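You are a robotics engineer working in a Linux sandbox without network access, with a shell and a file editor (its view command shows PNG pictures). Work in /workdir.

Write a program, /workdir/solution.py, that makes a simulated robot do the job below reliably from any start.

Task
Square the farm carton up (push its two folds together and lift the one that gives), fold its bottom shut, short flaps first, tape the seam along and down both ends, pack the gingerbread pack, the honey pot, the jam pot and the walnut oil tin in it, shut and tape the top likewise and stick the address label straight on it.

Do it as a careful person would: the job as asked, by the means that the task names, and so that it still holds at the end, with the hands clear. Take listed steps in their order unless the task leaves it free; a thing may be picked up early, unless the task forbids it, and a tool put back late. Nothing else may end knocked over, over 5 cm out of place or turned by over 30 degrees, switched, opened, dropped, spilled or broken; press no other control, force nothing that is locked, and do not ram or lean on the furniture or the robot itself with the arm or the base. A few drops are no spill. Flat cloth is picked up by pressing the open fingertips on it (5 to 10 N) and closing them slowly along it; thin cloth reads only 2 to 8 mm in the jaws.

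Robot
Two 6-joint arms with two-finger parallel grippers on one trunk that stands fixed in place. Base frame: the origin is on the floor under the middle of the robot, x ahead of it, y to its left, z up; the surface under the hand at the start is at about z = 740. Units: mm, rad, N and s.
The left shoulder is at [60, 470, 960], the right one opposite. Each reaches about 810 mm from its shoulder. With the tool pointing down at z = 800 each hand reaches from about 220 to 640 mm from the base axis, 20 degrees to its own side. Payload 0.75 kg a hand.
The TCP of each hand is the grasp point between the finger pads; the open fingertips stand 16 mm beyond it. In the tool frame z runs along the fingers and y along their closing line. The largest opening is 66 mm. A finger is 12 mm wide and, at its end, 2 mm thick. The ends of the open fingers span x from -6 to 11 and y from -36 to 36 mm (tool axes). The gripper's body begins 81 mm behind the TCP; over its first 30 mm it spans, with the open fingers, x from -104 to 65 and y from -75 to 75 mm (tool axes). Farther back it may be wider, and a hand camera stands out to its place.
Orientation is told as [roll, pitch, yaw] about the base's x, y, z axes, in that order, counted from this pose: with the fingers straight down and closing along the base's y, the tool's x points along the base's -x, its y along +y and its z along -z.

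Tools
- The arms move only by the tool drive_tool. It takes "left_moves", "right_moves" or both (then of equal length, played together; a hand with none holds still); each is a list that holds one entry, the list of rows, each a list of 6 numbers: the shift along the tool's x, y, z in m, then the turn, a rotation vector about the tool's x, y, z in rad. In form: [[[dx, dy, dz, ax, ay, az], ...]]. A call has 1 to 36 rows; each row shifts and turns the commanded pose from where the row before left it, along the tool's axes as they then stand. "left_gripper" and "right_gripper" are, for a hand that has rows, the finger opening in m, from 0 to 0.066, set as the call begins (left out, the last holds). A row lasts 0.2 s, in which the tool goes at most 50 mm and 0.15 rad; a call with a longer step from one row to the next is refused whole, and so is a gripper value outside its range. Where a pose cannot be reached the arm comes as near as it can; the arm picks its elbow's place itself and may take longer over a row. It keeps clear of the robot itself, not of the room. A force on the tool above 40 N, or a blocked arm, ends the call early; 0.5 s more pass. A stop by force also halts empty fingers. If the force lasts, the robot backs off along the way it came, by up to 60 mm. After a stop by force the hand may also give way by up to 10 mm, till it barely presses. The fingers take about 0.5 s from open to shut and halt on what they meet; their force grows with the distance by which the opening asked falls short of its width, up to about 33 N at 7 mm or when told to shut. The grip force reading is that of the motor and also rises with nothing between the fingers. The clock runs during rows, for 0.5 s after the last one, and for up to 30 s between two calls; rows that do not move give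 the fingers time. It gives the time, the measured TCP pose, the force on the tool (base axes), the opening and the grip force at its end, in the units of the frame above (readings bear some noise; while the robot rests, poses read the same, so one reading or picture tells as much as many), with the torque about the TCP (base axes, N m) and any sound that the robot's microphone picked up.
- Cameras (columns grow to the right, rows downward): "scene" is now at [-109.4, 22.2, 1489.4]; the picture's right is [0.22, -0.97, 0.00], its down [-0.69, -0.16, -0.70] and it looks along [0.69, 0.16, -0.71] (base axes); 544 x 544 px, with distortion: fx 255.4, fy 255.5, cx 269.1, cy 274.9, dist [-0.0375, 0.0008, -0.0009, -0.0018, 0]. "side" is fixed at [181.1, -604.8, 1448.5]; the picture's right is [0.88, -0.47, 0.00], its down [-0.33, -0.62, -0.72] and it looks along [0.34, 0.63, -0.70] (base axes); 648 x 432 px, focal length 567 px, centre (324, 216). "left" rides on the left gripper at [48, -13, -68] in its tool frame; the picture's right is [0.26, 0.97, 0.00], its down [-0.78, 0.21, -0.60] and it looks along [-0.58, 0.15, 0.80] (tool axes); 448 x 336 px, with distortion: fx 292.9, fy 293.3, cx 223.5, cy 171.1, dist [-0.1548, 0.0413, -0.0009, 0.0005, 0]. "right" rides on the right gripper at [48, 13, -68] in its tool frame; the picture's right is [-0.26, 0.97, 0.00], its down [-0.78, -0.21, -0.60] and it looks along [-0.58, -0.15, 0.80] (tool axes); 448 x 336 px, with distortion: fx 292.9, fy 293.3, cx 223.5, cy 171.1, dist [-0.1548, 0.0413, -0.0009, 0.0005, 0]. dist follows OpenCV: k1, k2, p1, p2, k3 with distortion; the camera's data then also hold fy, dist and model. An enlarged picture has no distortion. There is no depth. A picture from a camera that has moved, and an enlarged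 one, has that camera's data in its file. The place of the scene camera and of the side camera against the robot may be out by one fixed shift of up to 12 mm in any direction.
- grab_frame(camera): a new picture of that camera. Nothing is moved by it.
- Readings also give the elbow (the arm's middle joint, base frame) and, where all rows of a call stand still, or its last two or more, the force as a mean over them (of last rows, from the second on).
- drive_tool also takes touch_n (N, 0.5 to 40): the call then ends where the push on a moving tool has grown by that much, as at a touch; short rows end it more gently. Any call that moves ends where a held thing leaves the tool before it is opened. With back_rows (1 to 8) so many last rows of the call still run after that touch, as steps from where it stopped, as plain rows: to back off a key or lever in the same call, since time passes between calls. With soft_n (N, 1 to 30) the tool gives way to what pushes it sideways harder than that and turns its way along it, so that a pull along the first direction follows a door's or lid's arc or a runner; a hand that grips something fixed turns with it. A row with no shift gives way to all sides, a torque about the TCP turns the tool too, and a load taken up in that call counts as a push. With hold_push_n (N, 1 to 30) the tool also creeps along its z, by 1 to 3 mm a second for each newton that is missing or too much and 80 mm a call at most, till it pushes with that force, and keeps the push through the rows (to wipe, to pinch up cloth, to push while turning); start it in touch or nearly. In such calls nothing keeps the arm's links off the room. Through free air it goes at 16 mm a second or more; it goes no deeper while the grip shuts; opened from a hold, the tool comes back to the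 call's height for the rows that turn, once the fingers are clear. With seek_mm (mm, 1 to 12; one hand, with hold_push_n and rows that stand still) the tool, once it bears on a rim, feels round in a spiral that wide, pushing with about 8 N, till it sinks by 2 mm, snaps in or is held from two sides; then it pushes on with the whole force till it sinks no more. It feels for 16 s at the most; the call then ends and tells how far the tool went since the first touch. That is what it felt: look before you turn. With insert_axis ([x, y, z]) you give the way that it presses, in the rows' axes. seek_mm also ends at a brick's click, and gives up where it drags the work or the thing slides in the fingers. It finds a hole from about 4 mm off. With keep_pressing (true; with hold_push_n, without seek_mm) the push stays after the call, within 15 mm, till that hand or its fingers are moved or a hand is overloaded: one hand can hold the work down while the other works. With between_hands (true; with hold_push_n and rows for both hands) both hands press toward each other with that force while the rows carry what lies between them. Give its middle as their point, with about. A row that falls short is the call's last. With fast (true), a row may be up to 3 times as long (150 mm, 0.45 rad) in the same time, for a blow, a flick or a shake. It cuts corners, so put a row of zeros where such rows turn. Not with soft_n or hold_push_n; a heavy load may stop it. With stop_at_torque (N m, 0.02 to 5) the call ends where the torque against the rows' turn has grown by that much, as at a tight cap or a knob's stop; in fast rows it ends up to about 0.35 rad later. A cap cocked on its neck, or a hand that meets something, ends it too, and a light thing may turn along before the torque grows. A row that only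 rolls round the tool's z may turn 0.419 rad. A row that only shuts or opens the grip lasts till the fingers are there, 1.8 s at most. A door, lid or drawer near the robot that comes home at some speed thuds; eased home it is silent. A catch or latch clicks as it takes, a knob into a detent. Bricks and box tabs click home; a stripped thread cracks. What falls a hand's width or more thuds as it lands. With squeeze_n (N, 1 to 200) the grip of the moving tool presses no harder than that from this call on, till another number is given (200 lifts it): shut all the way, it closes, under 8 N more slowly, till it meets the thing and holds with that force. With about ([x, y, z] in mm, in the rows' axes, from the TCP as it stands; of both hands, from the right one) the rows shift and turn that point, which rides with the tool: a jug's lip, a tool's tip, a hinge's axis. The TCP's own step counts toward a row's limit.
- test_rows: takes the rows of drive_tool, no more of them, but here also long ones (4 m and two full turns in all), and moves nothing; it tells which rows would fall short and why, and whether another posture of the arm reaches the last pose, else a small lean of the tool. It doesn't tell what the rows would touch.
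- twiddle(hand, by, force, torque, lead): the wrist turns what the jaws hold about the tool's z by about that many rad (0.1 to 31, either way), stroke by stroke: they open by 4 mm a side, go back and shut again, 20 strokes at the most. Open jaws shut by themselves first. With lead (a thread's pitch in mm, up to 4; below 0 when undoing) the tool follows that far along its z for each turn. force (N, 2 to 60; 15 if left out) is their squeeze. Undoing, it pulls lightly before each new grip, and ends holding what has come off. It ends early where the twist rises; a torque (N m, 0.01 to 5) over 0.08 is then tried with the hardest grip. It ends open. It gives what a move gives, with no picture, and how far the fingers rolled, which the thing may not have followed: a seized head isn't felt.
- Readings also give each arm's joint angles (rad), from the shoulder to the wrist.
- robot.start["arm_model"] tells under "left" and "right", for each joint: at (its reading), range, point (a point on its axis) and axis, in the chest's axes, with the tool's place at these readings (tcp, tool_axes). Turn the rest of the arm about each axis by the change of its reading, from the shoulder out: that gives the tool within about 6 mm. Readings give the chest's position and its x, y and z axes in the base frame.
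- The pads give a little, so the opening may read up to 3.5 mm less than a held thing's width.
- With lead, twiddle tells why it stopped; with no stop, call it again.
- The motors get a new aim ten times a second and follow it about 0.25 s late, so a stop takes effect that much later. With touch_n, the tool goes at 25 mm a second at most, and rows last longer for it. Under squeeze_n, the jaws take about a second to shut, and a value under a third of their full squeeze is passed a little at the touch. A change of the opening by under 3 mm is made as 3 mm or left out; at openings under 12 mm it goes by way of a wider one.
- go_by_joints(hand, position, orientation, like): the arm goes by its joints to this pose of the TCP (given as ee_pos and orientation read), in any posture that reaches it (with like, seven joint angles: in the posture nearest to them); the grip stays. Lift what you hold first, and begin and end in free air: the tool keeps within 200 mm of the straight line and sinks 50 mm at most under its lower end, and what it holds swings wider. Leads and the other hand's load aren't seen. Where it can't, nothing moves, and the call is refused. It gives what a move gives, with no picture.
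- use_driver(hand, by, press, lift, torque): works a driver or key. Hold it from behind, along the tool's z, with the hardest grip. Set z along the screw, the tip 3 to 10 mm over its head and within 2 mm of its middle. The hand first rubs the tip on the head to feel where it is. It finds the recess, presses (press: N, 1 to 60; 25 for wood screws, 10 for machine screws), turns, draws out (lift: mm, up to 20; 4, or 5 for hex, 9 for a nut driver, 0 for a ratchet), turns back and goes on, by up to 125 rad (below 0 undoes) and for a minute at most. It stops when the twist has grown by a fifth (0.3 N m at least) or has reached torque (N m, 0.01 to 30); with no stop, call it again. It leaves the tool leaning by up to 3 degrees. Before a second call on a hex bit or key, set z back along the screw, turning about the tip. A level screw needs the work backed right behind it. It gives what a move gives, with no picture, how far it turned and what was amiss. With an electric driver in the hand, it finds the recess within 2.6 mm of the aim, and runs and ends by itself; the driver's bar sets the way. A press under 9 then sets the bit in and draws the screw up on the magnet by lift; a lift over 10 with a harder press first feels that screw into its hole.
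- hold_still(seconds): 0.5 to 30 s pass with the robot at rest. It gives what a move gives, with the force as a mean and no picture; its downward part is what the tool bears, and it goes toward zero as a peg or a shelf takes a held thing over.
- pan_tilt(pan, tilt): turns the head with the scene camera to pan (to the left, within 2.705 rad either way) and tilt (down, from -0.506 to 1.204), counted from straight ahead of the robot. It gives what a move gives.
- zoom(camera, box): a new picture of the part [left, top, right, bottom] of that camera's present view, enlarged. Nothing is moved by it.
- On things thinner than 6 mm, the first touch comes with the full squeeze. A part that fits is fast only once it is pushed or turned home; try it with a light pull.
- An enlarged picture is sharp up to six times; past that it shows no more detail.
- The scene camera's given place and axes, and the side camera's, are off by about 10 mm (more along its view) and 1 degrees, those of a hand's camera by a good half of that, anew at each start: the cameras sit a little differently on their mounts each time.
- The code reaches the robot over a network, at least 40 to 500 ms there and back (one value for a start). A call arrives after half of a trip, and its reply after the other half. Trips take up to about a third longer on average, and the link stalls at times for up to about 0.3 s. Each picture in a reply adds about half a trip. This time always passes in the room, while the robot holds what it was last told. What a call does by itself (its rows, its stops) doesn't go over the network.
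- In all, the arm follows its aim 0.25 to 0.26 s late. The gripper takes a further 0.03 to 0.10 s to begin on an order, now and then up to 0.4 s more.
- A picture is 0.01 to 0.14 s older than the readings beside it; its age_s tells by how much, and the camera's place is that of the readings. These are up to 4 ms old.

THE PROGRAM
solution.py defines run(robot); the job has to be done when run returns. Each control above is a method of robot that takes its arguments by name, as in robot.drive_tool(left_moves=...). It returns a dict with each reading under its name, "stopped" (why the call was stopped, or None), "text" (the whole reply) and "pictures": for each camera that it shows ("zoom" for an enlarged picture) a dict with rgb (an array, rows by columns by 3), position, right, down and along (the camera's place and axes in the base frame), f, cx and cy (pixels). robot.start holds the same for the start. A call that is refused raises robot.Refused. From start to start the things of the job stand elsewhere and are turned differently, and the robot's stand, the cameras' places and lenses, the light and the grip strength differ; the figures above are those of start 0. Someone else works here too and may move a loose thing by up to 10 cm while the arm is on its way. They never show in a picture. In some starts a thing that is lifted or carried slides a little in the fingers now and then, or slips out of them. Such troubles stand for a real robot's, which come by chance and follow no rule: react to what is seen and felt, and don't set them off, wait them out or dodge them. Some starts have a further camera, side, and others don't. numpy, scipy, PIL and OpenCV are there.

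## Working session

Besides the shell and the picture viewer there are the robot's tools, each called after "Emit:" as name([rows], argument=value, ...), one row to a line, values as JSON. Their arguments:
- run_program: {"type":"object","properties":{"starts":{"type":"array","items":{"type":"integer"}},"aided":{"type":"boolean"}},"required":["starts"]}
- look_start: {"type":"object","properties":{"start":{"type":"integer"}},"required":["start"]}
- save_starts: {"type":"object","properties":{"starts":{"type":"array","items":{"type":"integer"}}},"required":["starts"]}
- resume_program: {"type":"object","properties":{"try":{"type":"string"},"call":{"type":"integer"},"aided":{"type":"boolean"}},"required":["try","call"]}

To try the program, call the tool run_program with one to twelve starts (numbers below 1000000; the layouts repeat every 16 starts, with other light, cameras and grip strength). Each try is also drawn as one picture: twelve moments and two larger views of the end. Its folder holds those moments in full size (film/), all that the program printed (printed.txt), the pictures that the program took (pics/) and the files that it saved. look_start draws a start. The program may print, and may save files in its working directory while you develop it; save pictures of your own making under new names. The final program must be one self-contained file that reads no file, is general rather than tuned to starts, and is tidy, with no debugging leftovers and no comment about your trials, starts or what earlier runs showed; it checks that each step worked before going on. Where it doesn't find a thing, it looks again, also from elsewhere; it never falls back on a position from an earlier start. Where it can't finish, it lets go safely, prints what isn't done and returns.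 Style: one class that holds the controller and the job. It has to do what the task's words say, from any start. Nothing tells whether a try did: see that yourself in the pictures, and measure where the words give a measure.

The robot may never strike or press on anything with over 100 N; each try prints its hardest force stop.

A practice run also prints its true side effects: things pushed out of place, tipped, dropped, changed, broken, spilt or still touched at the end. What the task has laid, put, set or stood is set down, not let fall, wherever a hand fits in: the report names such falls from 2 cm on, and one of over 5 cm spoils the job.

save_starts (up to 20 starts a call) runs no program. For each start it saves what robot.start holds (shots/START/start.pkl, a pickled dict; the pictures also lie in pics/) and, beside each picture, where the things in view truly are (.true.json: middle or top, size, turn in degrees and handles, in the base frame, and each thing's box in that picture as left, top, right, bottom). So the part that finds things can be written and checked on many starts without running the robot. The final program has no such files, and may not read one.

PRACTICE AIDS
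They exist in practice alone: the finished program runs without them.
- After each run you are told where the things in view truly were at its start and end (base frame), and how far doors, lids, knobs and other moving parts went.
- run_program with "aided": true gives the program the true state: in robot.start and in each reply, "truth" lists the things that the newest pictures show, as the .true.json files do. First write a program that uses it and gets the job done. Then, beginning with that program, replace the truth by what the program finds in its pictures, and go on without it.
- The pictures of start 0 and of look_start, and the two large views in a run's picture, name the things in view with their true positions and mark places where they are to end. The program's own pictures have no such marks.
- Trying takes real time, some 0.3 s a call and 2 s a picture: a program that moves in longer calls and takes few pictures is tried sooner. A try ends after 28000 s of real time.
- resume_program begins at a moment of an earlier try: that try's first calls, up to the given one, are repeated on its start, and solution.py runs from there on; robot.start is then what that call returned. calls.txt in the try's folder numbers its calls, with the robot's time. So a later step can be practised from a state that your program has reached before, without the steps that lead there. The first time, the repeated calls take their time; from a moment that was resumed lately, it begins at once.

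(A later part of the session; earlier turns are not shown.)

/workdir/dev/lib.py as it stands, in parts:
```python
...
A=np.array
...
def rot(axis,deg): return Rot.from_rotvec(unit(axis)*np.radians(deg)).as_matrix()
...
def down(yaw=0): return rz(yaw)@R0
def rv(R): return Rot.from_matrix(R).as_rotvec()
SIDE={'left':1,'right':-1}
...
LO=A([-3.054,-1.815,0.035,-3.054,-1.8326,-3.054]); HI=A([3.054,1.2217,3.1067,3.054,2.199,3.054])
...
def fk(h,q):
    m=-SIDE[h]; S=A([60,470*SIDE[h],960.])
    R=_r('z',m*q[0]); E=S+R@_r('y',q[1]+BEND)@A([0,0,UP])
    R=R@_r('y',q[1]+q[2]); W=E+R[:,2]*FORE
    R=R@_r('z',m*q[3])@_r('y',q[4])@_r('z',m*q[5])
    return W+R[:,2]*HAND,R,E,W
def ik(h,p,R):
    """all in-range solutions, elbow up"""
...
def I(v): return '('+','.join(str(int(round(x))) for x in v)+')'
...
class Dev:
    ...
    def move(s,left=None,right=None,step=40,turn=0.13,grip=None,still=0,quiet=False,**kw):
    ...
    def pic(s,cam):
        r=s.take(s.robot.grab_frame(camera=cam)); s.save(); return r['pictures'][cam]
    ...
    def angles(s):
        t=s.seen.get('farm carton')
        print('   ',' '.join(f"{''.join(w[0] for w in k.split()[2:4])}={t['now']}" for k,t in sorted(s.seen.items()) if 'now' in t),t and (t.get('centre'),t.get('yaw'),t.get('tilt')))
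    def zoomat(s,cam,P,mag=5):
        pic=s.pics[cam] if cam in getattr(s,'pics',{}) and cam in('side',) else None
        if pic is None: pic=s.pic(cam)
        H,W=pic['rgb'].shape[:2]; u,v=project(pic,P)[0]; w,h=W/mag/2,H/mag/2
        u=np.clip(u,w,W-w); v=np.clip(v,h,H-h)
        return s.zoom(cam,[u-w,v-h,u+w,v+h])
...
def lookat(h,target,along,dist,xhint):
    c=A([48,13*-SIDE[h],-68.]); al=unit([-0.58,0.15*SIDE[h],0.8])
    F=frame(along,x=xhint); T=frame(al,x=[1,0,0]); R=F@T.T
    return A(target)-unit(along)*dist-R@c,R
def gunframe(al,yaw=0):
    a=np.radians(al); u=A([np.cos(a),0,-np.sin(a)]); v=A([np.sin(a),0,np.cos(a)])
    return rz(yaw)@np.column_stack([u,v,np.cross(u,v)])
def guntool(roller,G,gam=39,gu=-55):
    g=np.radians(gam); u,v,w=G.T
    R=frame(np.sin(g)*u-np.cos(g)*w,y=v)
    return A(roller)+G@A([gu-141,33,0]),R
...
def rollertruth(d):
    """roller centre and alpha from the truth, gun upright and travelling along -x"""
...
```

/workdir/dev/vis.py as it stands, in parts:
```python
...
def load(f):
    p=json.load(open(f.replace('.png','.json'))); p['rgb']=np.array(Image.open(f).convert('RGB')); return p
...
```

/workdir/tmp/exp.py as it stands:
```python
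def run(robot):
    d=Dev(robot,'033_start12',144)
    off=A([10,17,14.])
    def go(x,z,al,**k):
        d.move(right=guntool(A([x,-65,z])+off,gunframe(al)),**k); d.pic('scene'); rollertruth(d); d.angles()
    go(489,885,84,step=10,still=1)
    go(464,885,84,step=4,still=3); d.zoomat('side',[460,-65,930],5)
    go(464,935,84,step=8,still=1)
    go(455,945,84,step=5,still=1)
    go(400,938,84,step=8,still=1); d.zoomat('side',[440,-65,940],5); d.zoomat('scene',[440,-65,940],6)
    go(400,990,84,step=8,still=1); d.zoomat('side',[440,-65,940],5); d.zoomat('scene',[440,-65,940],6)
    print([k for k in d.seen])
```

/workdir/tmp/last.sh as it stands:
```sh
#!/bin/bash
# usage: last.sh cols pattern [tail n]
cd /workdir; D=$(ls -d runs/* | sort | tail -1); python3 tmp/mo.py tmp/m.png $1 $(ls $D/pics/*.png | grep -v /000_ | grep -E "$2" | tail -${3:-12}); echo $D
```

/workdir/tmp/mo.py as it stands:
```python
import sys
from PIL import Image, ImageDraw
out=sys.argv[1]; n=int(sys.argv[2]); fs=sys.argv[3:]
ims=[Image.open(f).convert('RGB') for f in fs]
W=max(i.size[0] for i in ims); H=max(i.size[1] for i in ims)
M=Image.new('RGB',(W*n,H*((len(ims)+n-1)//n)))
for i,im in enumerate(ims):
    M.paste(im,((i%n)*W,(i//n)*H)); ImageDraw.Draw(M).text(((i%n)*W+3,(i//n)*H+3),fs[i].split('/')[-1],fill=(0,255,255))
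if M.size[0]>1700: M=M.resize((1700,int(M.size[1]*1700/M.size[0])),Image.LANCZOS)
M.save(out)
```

Emit:
resume_program(try="033_start12", call=144, aided=true)

```text
start 12: the program ran to its end; ended at 237 s after 22 calls; force stops 0; side effects: fp carton front bottom is still touched; fp gun is still touched; fp carton back bottom is still touched; picture: runs/034_start12/film.png
truly, at the start (base frame, mm): farm carton middle [400.0, -40.0, 742.0], turned -90.0 degrees; gingerbread pack middle [360.0, 322.0, 761.0], turned -69.0 degrees; farm carton inside top [350.0, -40.0, 823.0], turned -90.0 degrees; honey pot middle [310.0, -380.0, 769.0], turned -90.0 degrees; jam pot middle [384.0, -382.0, 769.0], turned -62.0 degrees; walnut oil tin middle [252.0, 181.0, 774.0], turned 102.0 degrees; address label middle [498.0, 200.0, 815.0], turned -90.0 degrees; label feeder middle [531.0, 200.0, 777.0], turned -90.0 degrees; farm carton left wall middle [400.0, -10.0, 748.0], turned to 2.0 degrees (shut 90.0, open 0.0); farm carton left bottom flap middle [308.0, -10.0, 748.0], turned to 0.0 degrees (shut 90.0, open 0.0); farm carton left top flap middle [492.0, -10.0, 748.0], turned to 0.0 degrees (shut 90.0, open 0.0); farm carton front bottom flap middle [304.0, -40.0, 742.0], turned to 0.0 degrees (shut 90.0, open 0.0); farm carton front top flap middle [496.0, -40.0, 742.0], turned to 0.0 degrees (shut 90.0, open 0.0); farm carton back bottom flap middle [304.0, -200.0, 751.0], turned to 0.0 degrees (shut 90.0, open 0.0); farm carton back wall middle [400.0, -200.0, 751.0], turned to 178.0 degrees (shut 90.0, open 0.0); farm carton back top flap middle [496.0, -200.0, 751.0], turned to 0.0 degrees (shut 90.0, open 0.0)
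truly, at the end (base frame, mm): farm carton middle [343.0, -147.0, 876.0], turned 0.0 degrees; gingerbread pack middle [360.0, 322.0, 761.0], turned -69.0 degrees; farm carton inside top [343.0, -66.0, 926.0], turned 0.0 degrees; honey pot middle [310.0, -380.0, 769.0], turned -90.0 degrees; jam pot middle [558.0, -398.0, 769.0], turned -63.0 degrees; walnut oil tin middle [252.0, 181.0, 774.0], turned 102.0 degrees; address label middle [498.0, 200.0, 815.0], turned -90.0 degrees; farm carton left bottom flap middle [275.0, -67.0, 927.0], turned to 91.1 degrees (shut 90.0, open 0.0); farm carton front bottom flap middle [343.0, -107.0, 931.0], turned to 90.3 degrees (shut 90.0, open 0.0); farm carton back bottom flap middle [349.0, -25.0, 934.0], turned to 87.6 degrees (shut 90.0, open 0.0); red tape gun middle [444.0, -64.0, 1130.0], turned -78.0 degrees; farm carton left wall middle [234.0, -66.0, 876.0], turned to 87.6 degrees (shut 90.0, open 0.0); farm carton right bottom flap middle [417.0, -64.0, 928.0], turned to 90.3 degrees (shut 90.0, open 0.0); farm carton back wall middle [349.0, 16.0, 876.0], turned to 92.4 degrees (shut 90.0, open 0.0); farm carton right wall middle [458.0, -65.0, 876.0], turned to 87.6 degrees (shut 90.0, open 0.0); farm carton left top flap middle [234.0, -65.0, 784.0], turned to 0.0 degrees (shut 90.0, open 0.0)
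truly, parts that move: farm carton left wall turns from 90 (shut) to 0 (open) degrees: 2 at the start, 2 to 87.6 on the way, 87.6 at the end; farm carton left bottom flap turns from 90 (shut) to 0 (open) degrees: 0 at the start, 0 to 91.1 on the way, 91.1 at the end; farm carton left top flap turns from 90 (shut) to 0 (open) degrees: 0 at the start, 0 to 0 on the way, 0 at the end; farm carton front bottom flap turns from 90 (shut) to 0 (open) degrees: 0 at the start, 0 to 90.3 on the way, 90.3 at the end; farm carton front top flap turns from 90 (shut) to 0 (open) degrees: 0 at the start, 0 to 7.8 on the way, 7.8 at the end; farm carton back bottom flap turns from 90 (shut) to 0 (open) degrees: 0 at the start, 0 to 87.7 on the way, 87.6 at the end; farm carton back wall turns from 90 (shut) to 0 (open) degrees: 178 at the start, 92.4 to 178 on the way, 92.4 at the end; farm carton back top flap turns from 90 (shut) to 0 (open) degrees: 0 at the start, -1.8 to 0 on the way, -1.8 at the end
#145 t221 r p(513,-49,1092) e(1,-1,-6) er(0,1,0) F(-15,-9,-10) w21.7
    roller (489,-66,884) al 88 side 6.0
    bb=87.7 bt=-1.5 bw=92.4 fb=90.3 lb=91.1 lt=0.0 lw=87.6 rb=90.4 rw=87.6 ([344.0, -147.0, 876.0], 0.0, 90)
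#147 t224 r p(498,-50,1070) e(12,-2,-28) er(-2,1,0) F(19,8,-1) w21.7
    roller (474,-72,862) al 88 side 8.0
    bb=87.7 bt=-1.5 bw=92.4 fb=90.3 lb=91.1 lt=0.0 lw=87.6 rb=90.4 rw=87.6 ([344.0, -147.0, 876.0], 0.0, 90)
#151 t227 r p(489,-51,1144) e(3,-3,-3) er(-1,0,0) F(-13,-9,-10) w21.7
    roller (471,-69,936) al 86 side 6.0
    bb=87.7 bt=-1.5 bw=92.4 fb=90.3 lb=91.1 lt=0.0 lw=87.6 rb=90.4 rw=87.6 ([344.0, -147.0, 876.0], 0.0, 90)
   TEXT ['heard: rip']
#153 t229 r p(489,-50,1144) e(12,-2,-13) er(-1,0,0) F(9,3,-1) w21.7
    roller (470,-71,936) al 86 side 7.0
    bb=87.7 bt=-1.5 bw=92.4 fb=90.3 lb=91.1 lt=0.0 lw=87.6 rb=90.4 rw=87.6 ([344.0, -147.0, 876.0], 0.0, 90)
   TEXT ['heard: rip']
#155 t232 r p(440,-52,1128) e(18,-4,-22) er(-2,-1,0) F(21,8,2) w25.2
    roller (474,-73,919) al 72 side 7.0
    bb=87.7 bt=-1.8 bw=92.4 fb=90.3 lb=91.1 lt=0.0 lw=87.6 rb=90.4 rw=87.6 ([343.0, -148.0, 876.0], 0.0, 90)
#161 t235 r p(423,-50,1198) e(1,-2,-4) er(0,1,0) F(-12,-9,-14) w21.6
    roller (398,-79,987) al 88 side 10.0
    bb=87.6 bw=92.4 fb=90.3 lb=91.1 lt=0.0 lw=87.6 rb=90.3 rw=87.6 ([343.0, -147.0, 876.0], 0.0, 90)
['farm carton', 'gingerbread pack', 'farm carton inside', 'honey pot', 'jam pot', 'walnut oil tin', 'address label', 'farm carton left bottom flap', 'farm carton front bottom flap', 'farm carton back bottom flap', 'red tape gun', 'farm carton left wall', 'farm carton right bottom flap', 'farm carton back wall', 'farm carton right wall', 'farm carton left top flap']
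```

```bash
cd /workdir; tmp/last.sh 3 'zoom' 5
```

```text
runs/034_start12
```

View /workdir/tmp/m.png

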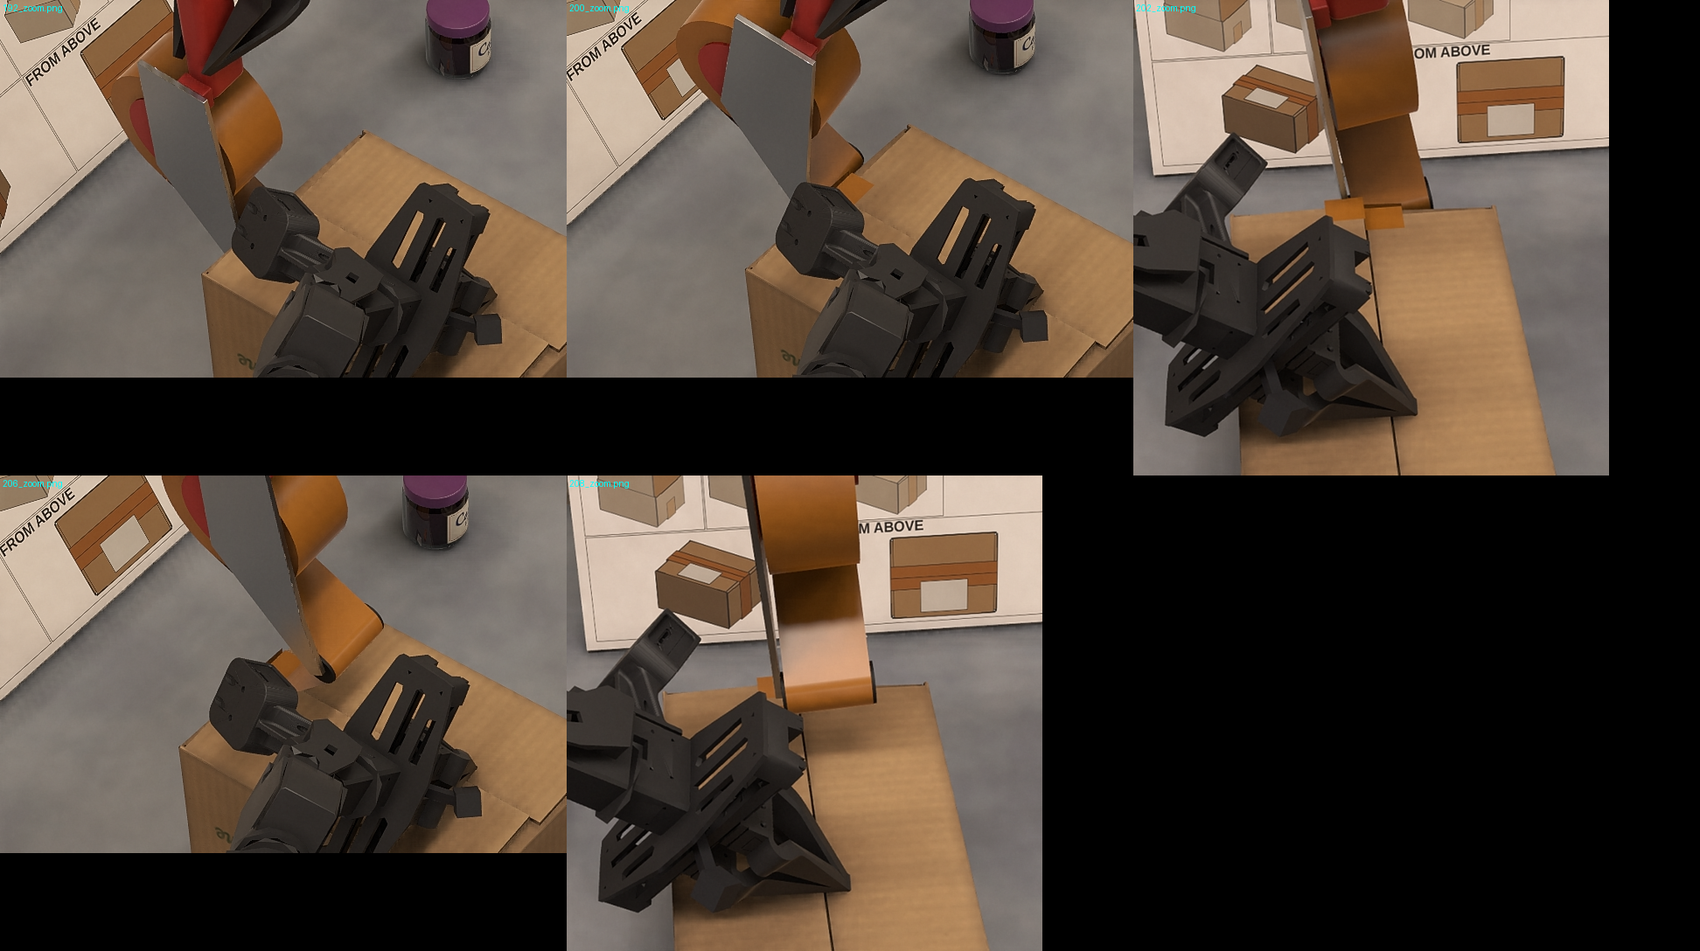

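```bash
cd /workdir; cat > dev/fric.py <<'E'
import sys; sys.path.insert(0,'/workdir/dev')
from lib import *
L=pickle.load(open(f'/workdir/runs/{sys.argv[1]}/log.pkl','rb'))
h=sys.argv[2]; prev=None
for n,r,cmd in L:
    if n<int(sys.argv[3]): continue
    q=np.delete(r[h+'_joint angles'],2); S=ik(h,*cmd[h])
    if not S: continue
    qc=min(S,key=lambda x:np.abs(x-q).sum())
    if prev is not None and np.abs(qc-prev).max()>1e-4:
        p,R,_,_=fk(h,q)
        print(n,'dq',I((qc-prev)*1000).ljust(34),'err',I((q-qc)*1000).ljust(28),'fk-read',I(p-r[h+'_ee_pos']),'F',I(r[h+'_wrist_force']))
    prev=qc
E
python3 dev/fric.py 034_start12 right 58; tail -1 runs/034_start12/calls.txt
```

```text
59 dq (0,-38,-151,-32,175,81)            err (-1,28,6,11,0,-11)           fk-read (0,0,0) F (1,1,-5)
60 dq (891,-377,745,-1401,-178,1577)     err (-7,-14,-10,11,-6,-9)        fk-read (0,0,1) F (2,0,2)
61 dq (0,341,180,-340,-202,587)          err (-3,-20,-5,5,4,-14)          fk-read (0,0,0) F (0,2,4)
62 dq (-188,198,-63,-284,-103,174)       err (0,-17,4,10,0,-17)           fk-read (0,0,0) F (-4,-5,4)
69 dq (-201,-175,-515,1275,230,-1577)    err (4,17,6,0,-8,5)              fk-read (0,0,0) F (0,0,-7)
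71 dq (-216,253,-677,564,738,-379)       err (5,-8,2,3,-3,-1)             fk-read (0,0,-1) F (-8,-7,-5)
73 dq (-104,270,-389,353,423,78)         err (5,3,-19,0,7,-2)             fk-read (0,0,0) F (-14,-10,-6)
76 dq (0,-5,192,-52,-162,-107)           err (0,-1,-28,24,19,10)          fk-read (0,0,1) F (11,10,16)
80 dq (94,-202,-8,-296,-120,48)          err (-4,35,-9,9,13,-1)           fk-read (-1,0,0) F (6,5,1)
82 dq (-175,-623,927,374,-983,-582)      err (1,21,-15,-3,17,2)           fk-read (0,0,0) F (7,6,2)
83 dq (13,68,147,118,-180,-163)          err (-3,-15,-10,-2,15,3)         fk-read (0,0,1) F (2,-1,4)
85 dq (186,167,-197,-262,-41,357)        err (-11,-13,8,0,4,-8)           fk-read (0,0,0) F (-6,-11,-2)
87 dq (104,164,-119,-279,34,297)         err (-3,-13,-1,-4,8,1)           fk-read (0,0,-1) F (-4,-9,3)
89 dq (43,89,-59,-184,103,173)           err (1,-18,2,2,-4,-6)            fk-read (0,0,0) F (-4,-7,3)
91 dq (-25,-14,96,10,-82,-29)            err (14,-10,-22,-5,1,-23)        fk-read (0,0,0) F (3,11,12)
94 dq (-153,-348,-98,284,276,-280)       err (5,22,4,-1,4,1)              fk-read (0,0,0) F (0,2,-5)
99 dq (183,354,52,-386,-208,390)         err (2,-16,-6,4,-2,-4)           fk-read (0,0,0) F (0,-1,2)
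101 dq (17,29,-46,-69,112,60)             err (2,-12,-2,10,-2,-5)          fk-read (1,0,0) F (-3,-5,-1)
103 dq (14,25,-44,-46,100,36)             err (4,-12,1,11,-4,-4)           fk-read (0,0,-1) F (-4,-4,0)
105 dq (5,7,-22,-23,63,13)                err (8,-12,2,13,-13,1)           fk-read (0,0,0) F (-5,-2,0)
107 dq (-104,-299,-79,309,10,-286)        err (2,21,6,0,0,-5)              fk-read (0,0,1) F (0,1,-6)
110 dq (272,504,-830,-49,775,1904)        err (2,-5,-2,-10,3,-6)           fk-read (0,0,0) F (-4,-15,-8)
111 dq (0,-52,369,0,-317,0)               err (2,35,-10,-9,13,-3)          fk-read (0,0,-1) F (6,15,2)
113 dq (-360,-210,348,0,-138,-1966)       err (3,-7,-7,0,8,4)              fk-read (0,0,0) F (1,1,4)
116 dq (0,-12,-250,0,262,0)               err (3,3,9,0,-5,4)               fk-read (0,0,0) F (-5,-5,-4)
118 dq (-344,-530,809,773,-588,-567)      err (5,15,-11,-12,6,9)           fk-read (0,0,0) F (7,4,2)
119 dq (15,71,148,104,-160,-181)          err (-7,-13,-9,-3,17,3)          fk-read (0,0,0) F (1,-1,4)
120 dq (174,139,-107,3,-143,102)          err (-13,-16,5,-6,13,-1)         fk-read (0,0,0) F (-4,-12,2)
122 dq (22,121,73,186,-125,-230)          err (3,-20,-15,6,10,6)           fk-read (0,0,0) F (1,3,9)
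128 dq (-211,-291,2,-224,320,176)         err (1,18,8,10,-1,-6)            fk-read (1,0,0) F (0,2,-5)
133 dq (-728,89,-91,-843,263,-407)        err (0,-10,10,23,10,-6)          fk-read (0,0,0) F (-7,2,-1)
134 dq (0,448,243,0,-691,0)               err (1,-8,-4,26,8,-18)           fk-read (0,0,0) F (2,-1,4)
135 dq (-1,8,3,-27,-8,17)                 err (2,-5,-4,41,9,-30)           fk-read (0,0,0) F (4,0,5)
137 dq (0,-513,-449,13,961,-22)           err (-3,33,14,12,-2,-4)          fk-read (0,0,0) F (1,0,-10)
138 dq (727,702,-896,778,-298,2229)       err (1,11,-13,-7,13,15)          fk-read (1,-1,0) F (2,1,1)
145 dq (30,43,-87,-24,12,56)              err (-2,11,-6,-2,10,10)          fk-read (-1,0,0) F (-15,-9,-10)
147 dq (26,-105,177,9,-71,-32)            err (-11,57,-18,-11,9,-14)       fk-read (0,0,-1) F (19,8,-1)
151 dq (0,48,-249,-51,152,143)            err (-6,4,-2,-4,2,-7)            fk-read (0,0,0) F (-13,-9,-10)
153 dq (10,-27,10,-8,6,19)                err (-12,31,-13,-5,0,-24)        fk-read (-1,0,0) F (9,3,-1)
155 dq (69,-217,369,1,-159,-48)           err (-20,47,-14,-18,2,-51)       fk-read (0,1,-1) F (21,8,2)
161 dq (0,60,-271,-49,166,139)            err (-3,3,6,3,6,4)               fk-read (0,1,0) F (-12,-9,-14)
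166 236.4 s zoom
```

```bash
cd /workdir; dev/mk 12 <<'E'
def run(robot):
    d=Dev(robot,'034_start12',166)
    off=A([10,17,14.])
    def go(x,z,al,y=-65,**k):
        d.move(right=guntool(A([x,y,z])+off,gunframe(al)),**k); d.pic('scene'); rollertruth(d)
    go(420,1060,70,step=10,still=1); d.zoomat('scene',[440,-65,990],4); d.zoomat('side',[440,-65,990],4)
    go(420,1060,60,y=-250,step=20,still=1); d.zoomat('scene',[440,-125,990],4); d.zoomat('side',[440,-100,990],4)
    d.move(left=d.cmd['left'][0]+[0,20,60],step=10,still=1); d.move(left=d.cmd['left'][0]+[0,120,60],step=20,still=1); d.pic('scene'); d.angles()
    d.zoomat('scene',[400,-65,935],5)
    d.move(left=lookat('left',[455,-65,905],[-0.25,-1,-0.45],170,[0,0,-1]),still=1); d.pic('left')
E
```

```text
dry ok {'left': array([ 0.66,  1.07,  0.31,  0.61,  1.68, -0.99]), 'right': array([ 0.33, -0.29,  1.51,  0.73,  1.24,  1.66])}DRY call 184 left row 14 unreachable (474,12,938) last q [ 0.66  1.07  0.31  0.61  1.68 -0.99] alts []
```

```bash
cd /workdir; grep -v lookat tmp/exp.py > tmp/e.py; dev/mk 12 < tmp/e.py
```

```text
dry ok {'left': array([ 0.76, -0.02,  1.9 ,  0.94,  0.79,  0.23]), 'right': array([ 0.33, -0.29,  1.51,  0.73,  1.24,  1.66])}
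```

Emit:
resume_program(try="034_start12", call=166, aided=true)

```text
start 12: the program ran to its end; ended at 250 s after 17 calls; force stops 0; side effects: fp gun is still touched; picture: runs/035_start12/film.png
truly, at the start (base frame, mm): farm carton middle [400.0, -40.0, 742.0], turned -90.0 degrees; gingerbread pack middle [360.0, 322.0, 761.0], turned -69.0 degrees; farm carton inside top [350.0, -40.0, 823.0], turned -90.0 degrees; honey pot middle [310.0, -380.0, 769.0], turned -90.0 degrees; jam pot middle [384.0, -382.0, 769.0], turned -62.0 degrees; walnut oil tin middle [252.0, 181.0, 774.0], turned 102.0 degrees; address label middle [498.0, 200.0, 815.0], turned -90.0 degrees; label feeder middle [531.0, 200.0, 777.0], turned -90.0 degrees; farm carton left wall middle [400.0, -10.0, 748.0], turned to 2.0 degrees (shut 90.0, open 0.0); farm carton left bottom flap middle [308.0, -10.0, 748.0], turned to 0.0 degrees (shut 90.0, open 0.0); farm carton left top flap middle [492.0, -10.0, 748.0], turned to 0.0 degrees (shut 90.0, open 0.0); farm carton front bottom flap middle [304.0, -40.0, 742.0], turned to 0.0 degrees (shut 90.0, open 0.0); farm carton front top flap middle [496.0, -40.0, 742.0], turned to 0.0 degrees (shut 90.0, open 0.0); farm carton back bottom flap middle [304.0, -200.0, 751.0], turned to 0.0 degrees (shut 90.0, open 0.0); farm carton back wall middle [400.0, -200.0, 751.0], turned to 178.0 degrees (shut 90.0, open 0.0); farm carton back top flap middle [496.0, -200.0, 751.0], turned to 0.0 degrees (shut 90.0, open 0.0)
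truly, at the end (base frame, mm): farm carton middle [331.0, -110.0, 876.0], turned -7.0 degrees; gingerbread pack middle [360.0, 322.0, 761.0], turned -69.0 degrees; farm carton inside top [341.0, -29.0, 926.0], turned -7.0 degrees; honey pot middle [310.0, -380.0, 769.0], turned -90.0 degrees; jam pot middle [558.0, -398.0, 769.0], turned -63.0 degrees; walnut oil tin middle [252.0, 181.0, 774.0], turned 102.0 degrees; address label middle [498.0, 200.0, 815.0], turned -90.0 degrees; red tape gun middle [411.0, -247.0, 1192.0], turned -14.0 degrees; farm carton back bottom flap middle [354.0, 21.0, 958.0], turned to 50.7 degrees (shut 90.0, open 0.0); farm carton left bottom flap middle [273.0, -22.0, 928.0], turned to 91.0 degrees (shut 90.0, open 0.0); farm carton back wall middle [357.0, 52.0, 876.0], turned to 92.4 degrees (shut 90.0, open 0.0); farm carton front bottom flap middle [335.0, -77.0, 956.0], turned to 53.3 degrees (shut 90.0, open 0.0); farm carton right bottom flap middle [415.0, -36.0, 928.0], turned to 89.7 degrees (shut 90.0, open 0.0); farm carton left wall middle [233.0, -15.0, 876.0], turned to 87.6 degrees (shut 90.0, open 0.0); farm carton right wall middle [455.0, -43.0, 876.0], turned to 87.6 degrees (shut 90.0, open 0.0); farm carton back top flap middle [357.0, 50.0, 780.0], turned to 2.0 degrees (shut 90.0, open 0.0)
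truly, parts that move: farm carton left wall turns from 90 (shut) to 0 (open) degrees: 2 at the start, 2 to 87.6 on the way, 87.6 at the end; farm carton left bottom flap turns from 90 (shut) to 0 (open) degrees: 0 at the start, 0 to 91.1 on the way, 91 at the end; farm carton left top flap turns from 90 (shut) to 0 (open) degrees: 0 at the start, 0 to 0 on the way, 0 at the end; farm carton front bottom flap turns from 90 (shut) to 0 (open) degrees: 0 at the start, 0 to 90.3 on the way, 53.3 at the end; farm carton front top flap turns from 90 (shut) to 0 (open) degrees: 0 at the start, 0 to 0 on the way, 0 at the end; farm carton back bottom flap turns from 90 (shut) to 0 (open) degrees: 0 at the start, 0 to 87.7 on the way, 50.7 at the end; farm carton back wall turns from 90 (shut) to 0 (open) degrees: 178 at the start, 92.4 to 178 on the way, 92.4 at the end; farm carton back top flap turns from 90 (shut) to 0 (open) degrees: 0 at the start, -1.8 to 2 on the way, 2 at the end
   TEXT ['heard: snap']
#167 t239 r p(405,-40,1245) e(11,8,-25) er(-2,3,0) F(14,11,7) w21.6
    roller (425,-75,1035) al 76 side 12.0
#173 t243 r p(368,-232,1250) e(8,1,-10) er(0,2,0) F(8,4,2) w21.6
    roller (422,-262,1043) al 66 side 10.0
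   TEXT ['heard: rip']
#179 t247 l p(307,-42,977) e(0,-2,-9) er(1,0,0) F(4,-8,-1) w0.0
#180 t249 l p(310,78,1040) e(2,-2,-5) er(1,0,0) F(6,-8,0) w0.0
    bb=50.7 bt=2.0 bw=92.4 fb=53.3 lb=91.0 lw=87.6 rb=89.7 rw=87.6 ([331.0, -110.0, 876.0], -7.0, 90)
```

```bash
cd /workdir; tmp/last.sh 3 'zoom' 5
```

```text
runs/035_start12
```

View /workdir/tmp/m.png

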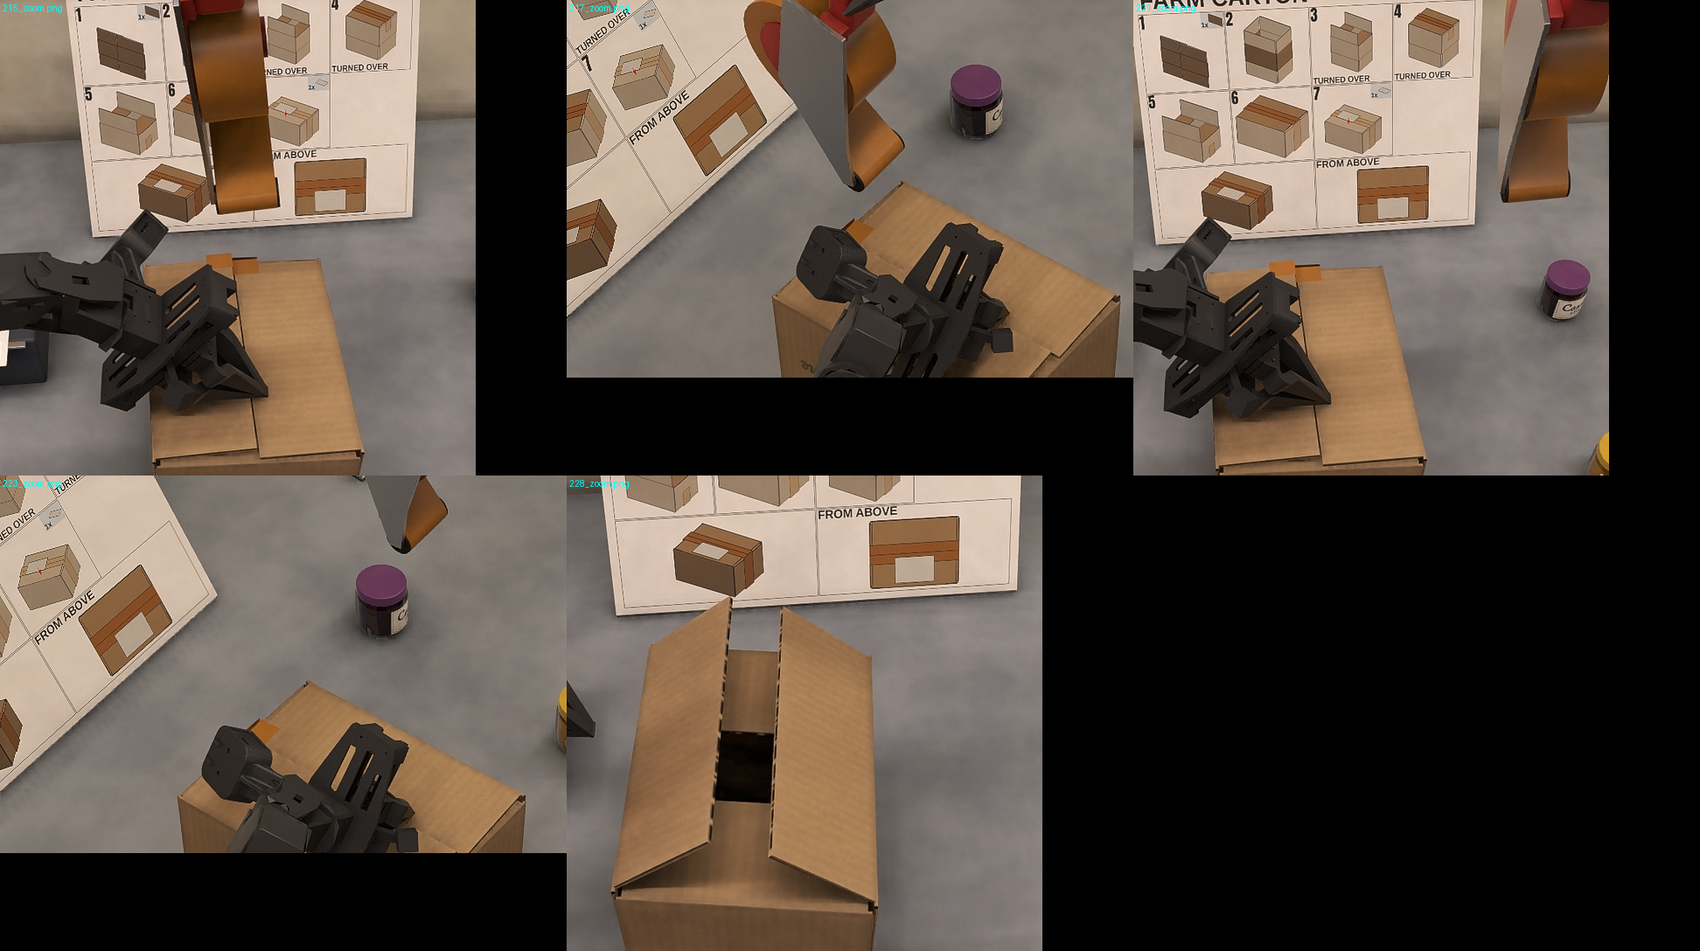

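```bash
cd /workdir; dev/mk 12 <<'E'
def run(robot):
    d=Dev(robot); rng=np.random.default_rng(1); D=[]
    def ok(h,p,R,q0):
        S=[q for q in ik(h,p,R) if q[4]>0.25 and np.all(q>LO+.15) and np.all(q<HI-.15) and q[2]>0.45]
        return S[0] if S and np.abs(S[0]-q0).max()<1.2 else None
    for i in range(70):
        G={}
        for h,s in SIDE.items():
            q0=d.q(h); p0,R0_=d.cmd[h]
            while True:
                if i%3: p=p0+rng.normal(0,22,3); R=Rot.from_rotvec(rng.normal(0,.08,3)).as_matrix()@R0_
                else: p=A([rng.uniform(230,480),s*rng.uniform(130,520),rng.uniform(930,1150)]); R=rot([1,0,0],-s*rng.uniform(-10,55))@rot([0,1,0],rng.uniform(-45,20))@down(rng.uniform(-50,50))
                if p[2]<920 or s*p[1]<125 or p[0]>490: continue
                W=[(p0+(p-p0)*k,R0_@Rot.from_rotvec(k*rv(R0_.T@R)).as_matrix()) for k in (.25,.5,.75,1)]
                if i==0: W=W[-1:]
                if all(ok(h,*w,q0) is not None for w in W): break
            G[h]=(p,R)
        d.move(**G,quiet=True)
E
```

```text
dry ok {'left': array([0.29, 0.28, 1.26, 0.28, 1.86, 0.1 ]), 'right': array([ 0.12, -0.07,  1.46,  0.18,  1.41,  0.39])}
```

Emit:
run_program(starts=[12,1003,2005], aided=true)

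```text
start 12: the program ran to its end; ended at 111 s after 70 calls; force stops 0; side effects: none; picture: runs/036_start12/film.png
truly, at the start (base frame, mm): farm carton middle [400.0, -40.0, 742.0], turned -90.0 degrees; gingerbread pack middle [360.0, 322.0, 761.0], turned -69.0 degrees; farm carton inside top [350.0, -40.0, 823.0], turned -90.0 degrees; honey pot middle [310.0, -380.0, 769.0], turned -90.0 degrees; jam pot middle [384.0, -382.0, 769.0], turned -62.0 degrees; walnut oil tin middle [252.0, 181.0, 774.0], turned 102.0 degrees; address label middle [498.0, 200.0, 815.0], turned -90.0 degrees; label feeder middle [531.0, 200.0, 777.0], turned -90.0 degrees; farm carton left wall middle [400.0, -10.0, 748.0], turned to 2.0 degrees (shut 90.0, open 0.0); farm carton left bottom flap middle [308.0, -10.0, 748.0], turned to 0.0 degrees (shut 90.0, open 0.0); farm carton left top flap middle [492.0, -10.0, 748.0], turned to 0.0 degrees (shut 90.0, open 0.0); farm carton front bottom flap middle [304.0, -40.0, 742.0], turned to 0.0 degrees (shut 90.0, open 0.0); farm carton front top flap middle [496.0, -40.0, 742.0], turned to 0.0 degrees (shut 90.0, open 0.0); farm carton back bottom flap middle [304.0, -200.0, 751.0], turned to 0.0 degrees (shut 90.0, open 0.0); farm carton back wall middle [400.0, -200.0, 751.0], turned to 178.0 degrees (shut 90.0, open 0.0); farm carton back top flap middle [496.0, -200.0, 751.0], turned to 0.0 degrees (shut 90.0, open 0.0)
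truly, at the end (base frame, mm): farm carton middle [400.0, -40.0, 742.0], turned -90.0 degrees; gingerbread pack middle [360.0, 322.0, 761.0], turned -69.0 degrees; farm carton inside top [350.0, -40.0, 823.0], turned -90.0 degrees; honey pot middle [310.0, -380.0, 769.0], turned -90.0 degrees; jam pot middle [384.0, -382.0, 769.0], turned -62.0 degrees; walnut oil tin middle [252.0, 181.0, 774.0], turned 102.0 degrees; address label middle [498.0, 200.0, 815.0], turned -90.0 degrees; label feeder middle [531.0, 200.0, 777.0], turned -90.0 degrees; red tape gun middle [419.0, -513.0, 769.0], turned 5.0 degrees; farm carton back top flap middle [496.0, -200.0, 751.0], turned to 0.0 degrees (shut 90.0, open 0.0); farm carton back wall middle [400.0, -200.0, 751.0], turned to 178.0 degrees (shut 90.0, open 0.0); farm carton left wall middle [400.0, -10.0, 748.0], turned to 2.0 degrees (shut 90.0, open 0.0); farm carton back bottom flap middle [304.0, -200.0, 751.0], turned to 0.0 degrees (shut 90.0, open 0.0)
truly, parts that move: farm carton left wall turns from 90 (shut) to 0 (open) degrees: 2 at the start, 2 to 2 on the way, 2 at the end; farm carton left bottom flap turns from 90 (shut) to 0 (open) degrees: 0 at the start, 0 to 0 on the way, 0 at the end; farm carton left top flap turns from 90 (shut) to 0 (open) degrees: 0 at the start, 0 to 0 on the way, 0 at the end; farm carton front bottom flap turns from 90 (shut) to 0 (open) degrees: 0 at the start, 0 to 0 on the way, 0 at the end; farm carton front top flap turns from 90 (shut) to 0 (open) degrees: 0 at the start, 0 to 0 on the way, 0 at the end; farm carton back bottom flap turns from 90 (shut) to 0 (open) degrees: 0 at the start, 0 to 0 on the way, 0 at the end; farm carton back wall turns from 90 (shut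) to 0 (open) degrees: 178 at the start, 178 to 178 on the way, 178 at the end; farm carton back top flap turns from 90 (shut) to 0 (open) degrees: 0 at the start, 0 to 0 on the way, 0 at the end

start 1003: the program ran to its end; ended at 113 s after 70 calls; force stops 0; side effects: none; picture: runs/036_start1003/film.png
truly, at the start (base frame, mm): gingerbread pack middle [387.0, 260.0, 761.0], turned 153.0 degrees; farm carton inside top [262.0, 49.0, 823.0], turned -99.0 degrees; honey pot middle [315.0, -330.0, 769.0], turned -44.0 degrees; jam pot middle [462.0, -335.0, 769.0], turned -163.0 degrees; walnut oil tin middle [571.0, 112.0, 774.0], turned 166.0 degrees; address label middle [525.0, 265.0, 815.0], turned -120.0 degrees; farm carton back top flap middle [382.0, -131.0, 751.0], turned to 0.0 degrees (shut 90.0, open 0.0); label feeder middle [553.0, 248.0, 777.0], turned -120.0 degrees; farm carton back wall middle [287.0, -117.0, 751.0], turned to 178.0 degrees (shut 90.0, open 0.0); farm carton front top flap middle [406.0, 27.0, 742.0], turned to 0.0 degrees (shut 90.0, open 0.0); farm carton left top flap middle [407.0, 57.0, 748.0], turned to 0.0 degrees (shut 90.0, open 0.0); leaflet middle [651.0, -180.0, 873.0], turned -87.0 degrees; farm carton back bottom flap middle [191.0, -102.0, 751.0], turned to 0.0 degrees (shut 90.0, open 0.0); farm carton left wall middle [315.0, 71.0, 748.0], turned to 2.0 degrees (shut 90.0, open 0.0); farm carton front bottom flap middle [216.0, 56.0, 742.0], turned to 0.0 degrees (shut 90.0, open 0.0); farm carton left bottom flap middle [224.0, 85.0, 748.0], turned to 0.0 degrees (shut 90.0, open 0.0)
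truly, at the end (base frame, mm): gingerbread pack middle [387.0, 260.0, 761.0], turned 153.0 degrees; farm carton inside top [262.0, 49.0, 823.0], turned -99.0 degrees; honey pot middle [315.0, -330.0, 769.0], turned -44.0 degrees; jam pot middle [462.0, -335.0, 769.0], turned -163.0 degrees; walnut oil tin middle [571.0, 112.0, 774.0], turned 166.0 degrees; address label middle [525.0, 265.0, 815.0], turned -120.0 degrees; farm carton left wall middle [315.0, 71.0, 748.0], turned to 2.0 degrees (shut 90.0, open 0.0); farm carton left top flap middle [407.0, 57.0, 748.0], turned to 0.0 degrees (shut 90.0, open 0.0); farm carton left bottom flap middle [224.0, 85.0, 748.0], turned to 0.0 degrees (shut 90.0, open 0.0); label feeder middle [553.0, 248.0, 777.0], turned -120.0 degrees; farm carton front top flap middle [406.0, 27.0, 742.0], turned to 0.0 degrees (shut 90.0, open 0.0); farm carton front bottom flap middle [216.0, 56.0, 742.0], turned to 0.0 degrees (shut 90.0, open 0.0); red tape gun middle [354.0, -472.0, 769.0], turned -8.0 degrees; farm carton back wall middle [287.0, -117.0, 751.0], turned to 178.0 degrees (shut 90.0, open 0.0); farm carton back top flap middle [382.0, -131.0, 751.0], turned to 0.0 degrees (shut 90.0, open 0.0); farm carton back bottom flap middle [191.0, -102.0, 751.0], turned to 0.0 degrees (shut 90.0, open 0.0)
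truly, parts that move: farm carton back top flap turns from 90 (shut) to 0 (open) degrees: 0 at the start, 0 to 0 on the way, 0 at the end; farm carton back wall turns from 90 (shut) to 0 (open) degrees: 178 at the start, 178 to 178 on the way, 178 at the end; farm carton front top flap turns from 90 (shut) to 0 (open) degrees: 0 at the start, 0 to 0 on the way, 0 at the end; farm carton left top flap turns from 90 (shut) to 0 (open) degrees: 0 at the start, 0 to 0 on the way, 0 at the end; farm carton back bottom flap turns from 90 (shut) to 0 (open) degrees: 0 at the start, 0 to 0 on the way, 0 at the end; farm carton left wall turns from 90 (shut) to 0 (open) degrees: 2 at the start, 2 to 2 on the way, 2 at the end; farm carton front bottom flap turns from 90 (shut) to 0 (open) degrees: 0 at the start, 0 to 0 on the way, 0 at the end; farm carton left bottom flap turns from 90 (shut) to 0 (open) degrees: 0 at the start, 0 to 0 on the way, 0 at the end

start 2005: the program ran to its end; ended at 112 s after 70 calls; force stops 0; side effects: none; picture: runs/036_start2005/film.png
truly, at the start (base frame, mm): farm carton middle [435.0, -48.0, 742.0], turned -94.0 degrees; gingerbread pack middle [317.0, 349.0, 761.0], turned 128.0 degrees; farm carton inside top [385.0, -45.0, 823.0], turned -94.0 degrees; honey pot middle [341.0, -358.0, 769.0], turned 92.0 degrees; jam pot middle [490.0, -348.0, 769.0], turned -120.0 degrees; walnut oil tin middle [268.0, 179.0, 774.0], turned 74.0 degrees; address label middle [469.0, 261.0, 815.0], turned -82.0 degrees; farm carton left bottom flap middle [344.0, -12.0, 748.0], turned to 0.0 degrees (shut 90.0, open 0.0); farm carton front bottom flap middle [338.0, -42.0, 742.0], turned to 0.0 degrees (shut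 90.0, open 0.0); farm carton left wall middle [436.0, -18.0, 748.0], turned to 2.0 degrees (shut 90.0, open 0.0); farm carton back bottom flap middle [328.0, -201.0, 751.0], turned to 0.0 degrees (shut 90.0, open 0.0); label feeder middle [502.0, 265.0, 777.0], turned -82.0 degrees; farm carton right bottom flap middle [330.0, -232.0, 745.0], turned to -0.0 degrees (shut 90.0, open 0.0); farm carton back wall middle [424.0, -208.0, 751.0], turned to 178.0 degrees (shut 90.0, open 0.0); farm carton left top flap middle [529.0, -24.0, 748.0], turned to 0.0 degrees (shut 90.0, open 0.0); farm carton right wall middle [422.0, -238.0, 745.0], turned to 2.0 degrees (shut 90.0, open 0.0)
truly, at the end (base frame, mm): farm carton middle [435.0, -48.0, 742.0], turned -94.0 degrees; gingerbread pack middle [317.0, 349.0, 761.0], turned 128.0 degrees; farm carton inside top [385.0, -45.0, 823.0], turned -94.0 degrees; honey pot middle [341.0, -358.0, 769.0], turned 92.0 degrees; jam pot middle [490.0, -348.0, 769.0], turned -120.0 degrees; walnut oil tin middle [268.0, 179.0, 774.0], turned 74.0 degrees; address label middle [469.0, 261.0, 815.0], turned -82.0 degrees; label feeder middle [502.0, 265.0, 777.0], turned -82.0 degrees; red tape gun middle [401.0, -519.0, 769.0], turned 9.0 degrees; farm carton right wall middle [422.0, -238.0, 745.0], turned to 2.0 degrees (shut 90.0, open 0.0); farm carton back wall middle [424.0, -208.0, 751.0], turned to 178.0 degrees (shut 90.0, open 0.0); farm carton back top flap middle [521.0, -214.0, 751.0], turned to 0.0 degrees (shut 90.0, open 0.0); farm carton right bottom flap middle [330.0, -232.0, 745.0], turned to -0.0 degrees (shut 90.0, open 0.0); farm carton back bottom flap middle [328.0, -201.0, 751.0], turned to 0.0 degrees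 (shut 90.0, open 0.0)
truly, parts that move: farm carton left bottom flap turns from 90 (shut) to 0 (open) degrees: 0 at the start, 0 to 0 on the way, 0 at the end; farm carton front bottom flap turns from 90 (shut) to 0 (open) degrees: 0 at the start, 0 to 0 on the way, 0 at the end; farm carton left wall turns from 90 (shut) to 0 (open) degrees: 2 at the start, 2 to 2 on the way, 2 at the end; farm carton back bottom flap turns from 90 (shut) to 0 (open) degrees: 0 at the start, 0 to 0 on the way, 0 at the end; farm carton right bottom flap turns from 90 (shut) to 0 (open) degrees: -0 at the start, -0 to -0 on the way, -0 at the end; farm carton back wall turns from 90 (shut) to 0 (open) degrees: 178 at the start, 178 to 178 on the way, 178 at the end; farm carton left top flap turns from 90 (shut) to 0 (open) degrees: 0 at the start, 0 to 0 on the way, 0 at the end; farm carton right wall turns from 90 (shut) to 0 (open) degrees: 2 at the start, 2 to 2 on the way, 2 at the end
```

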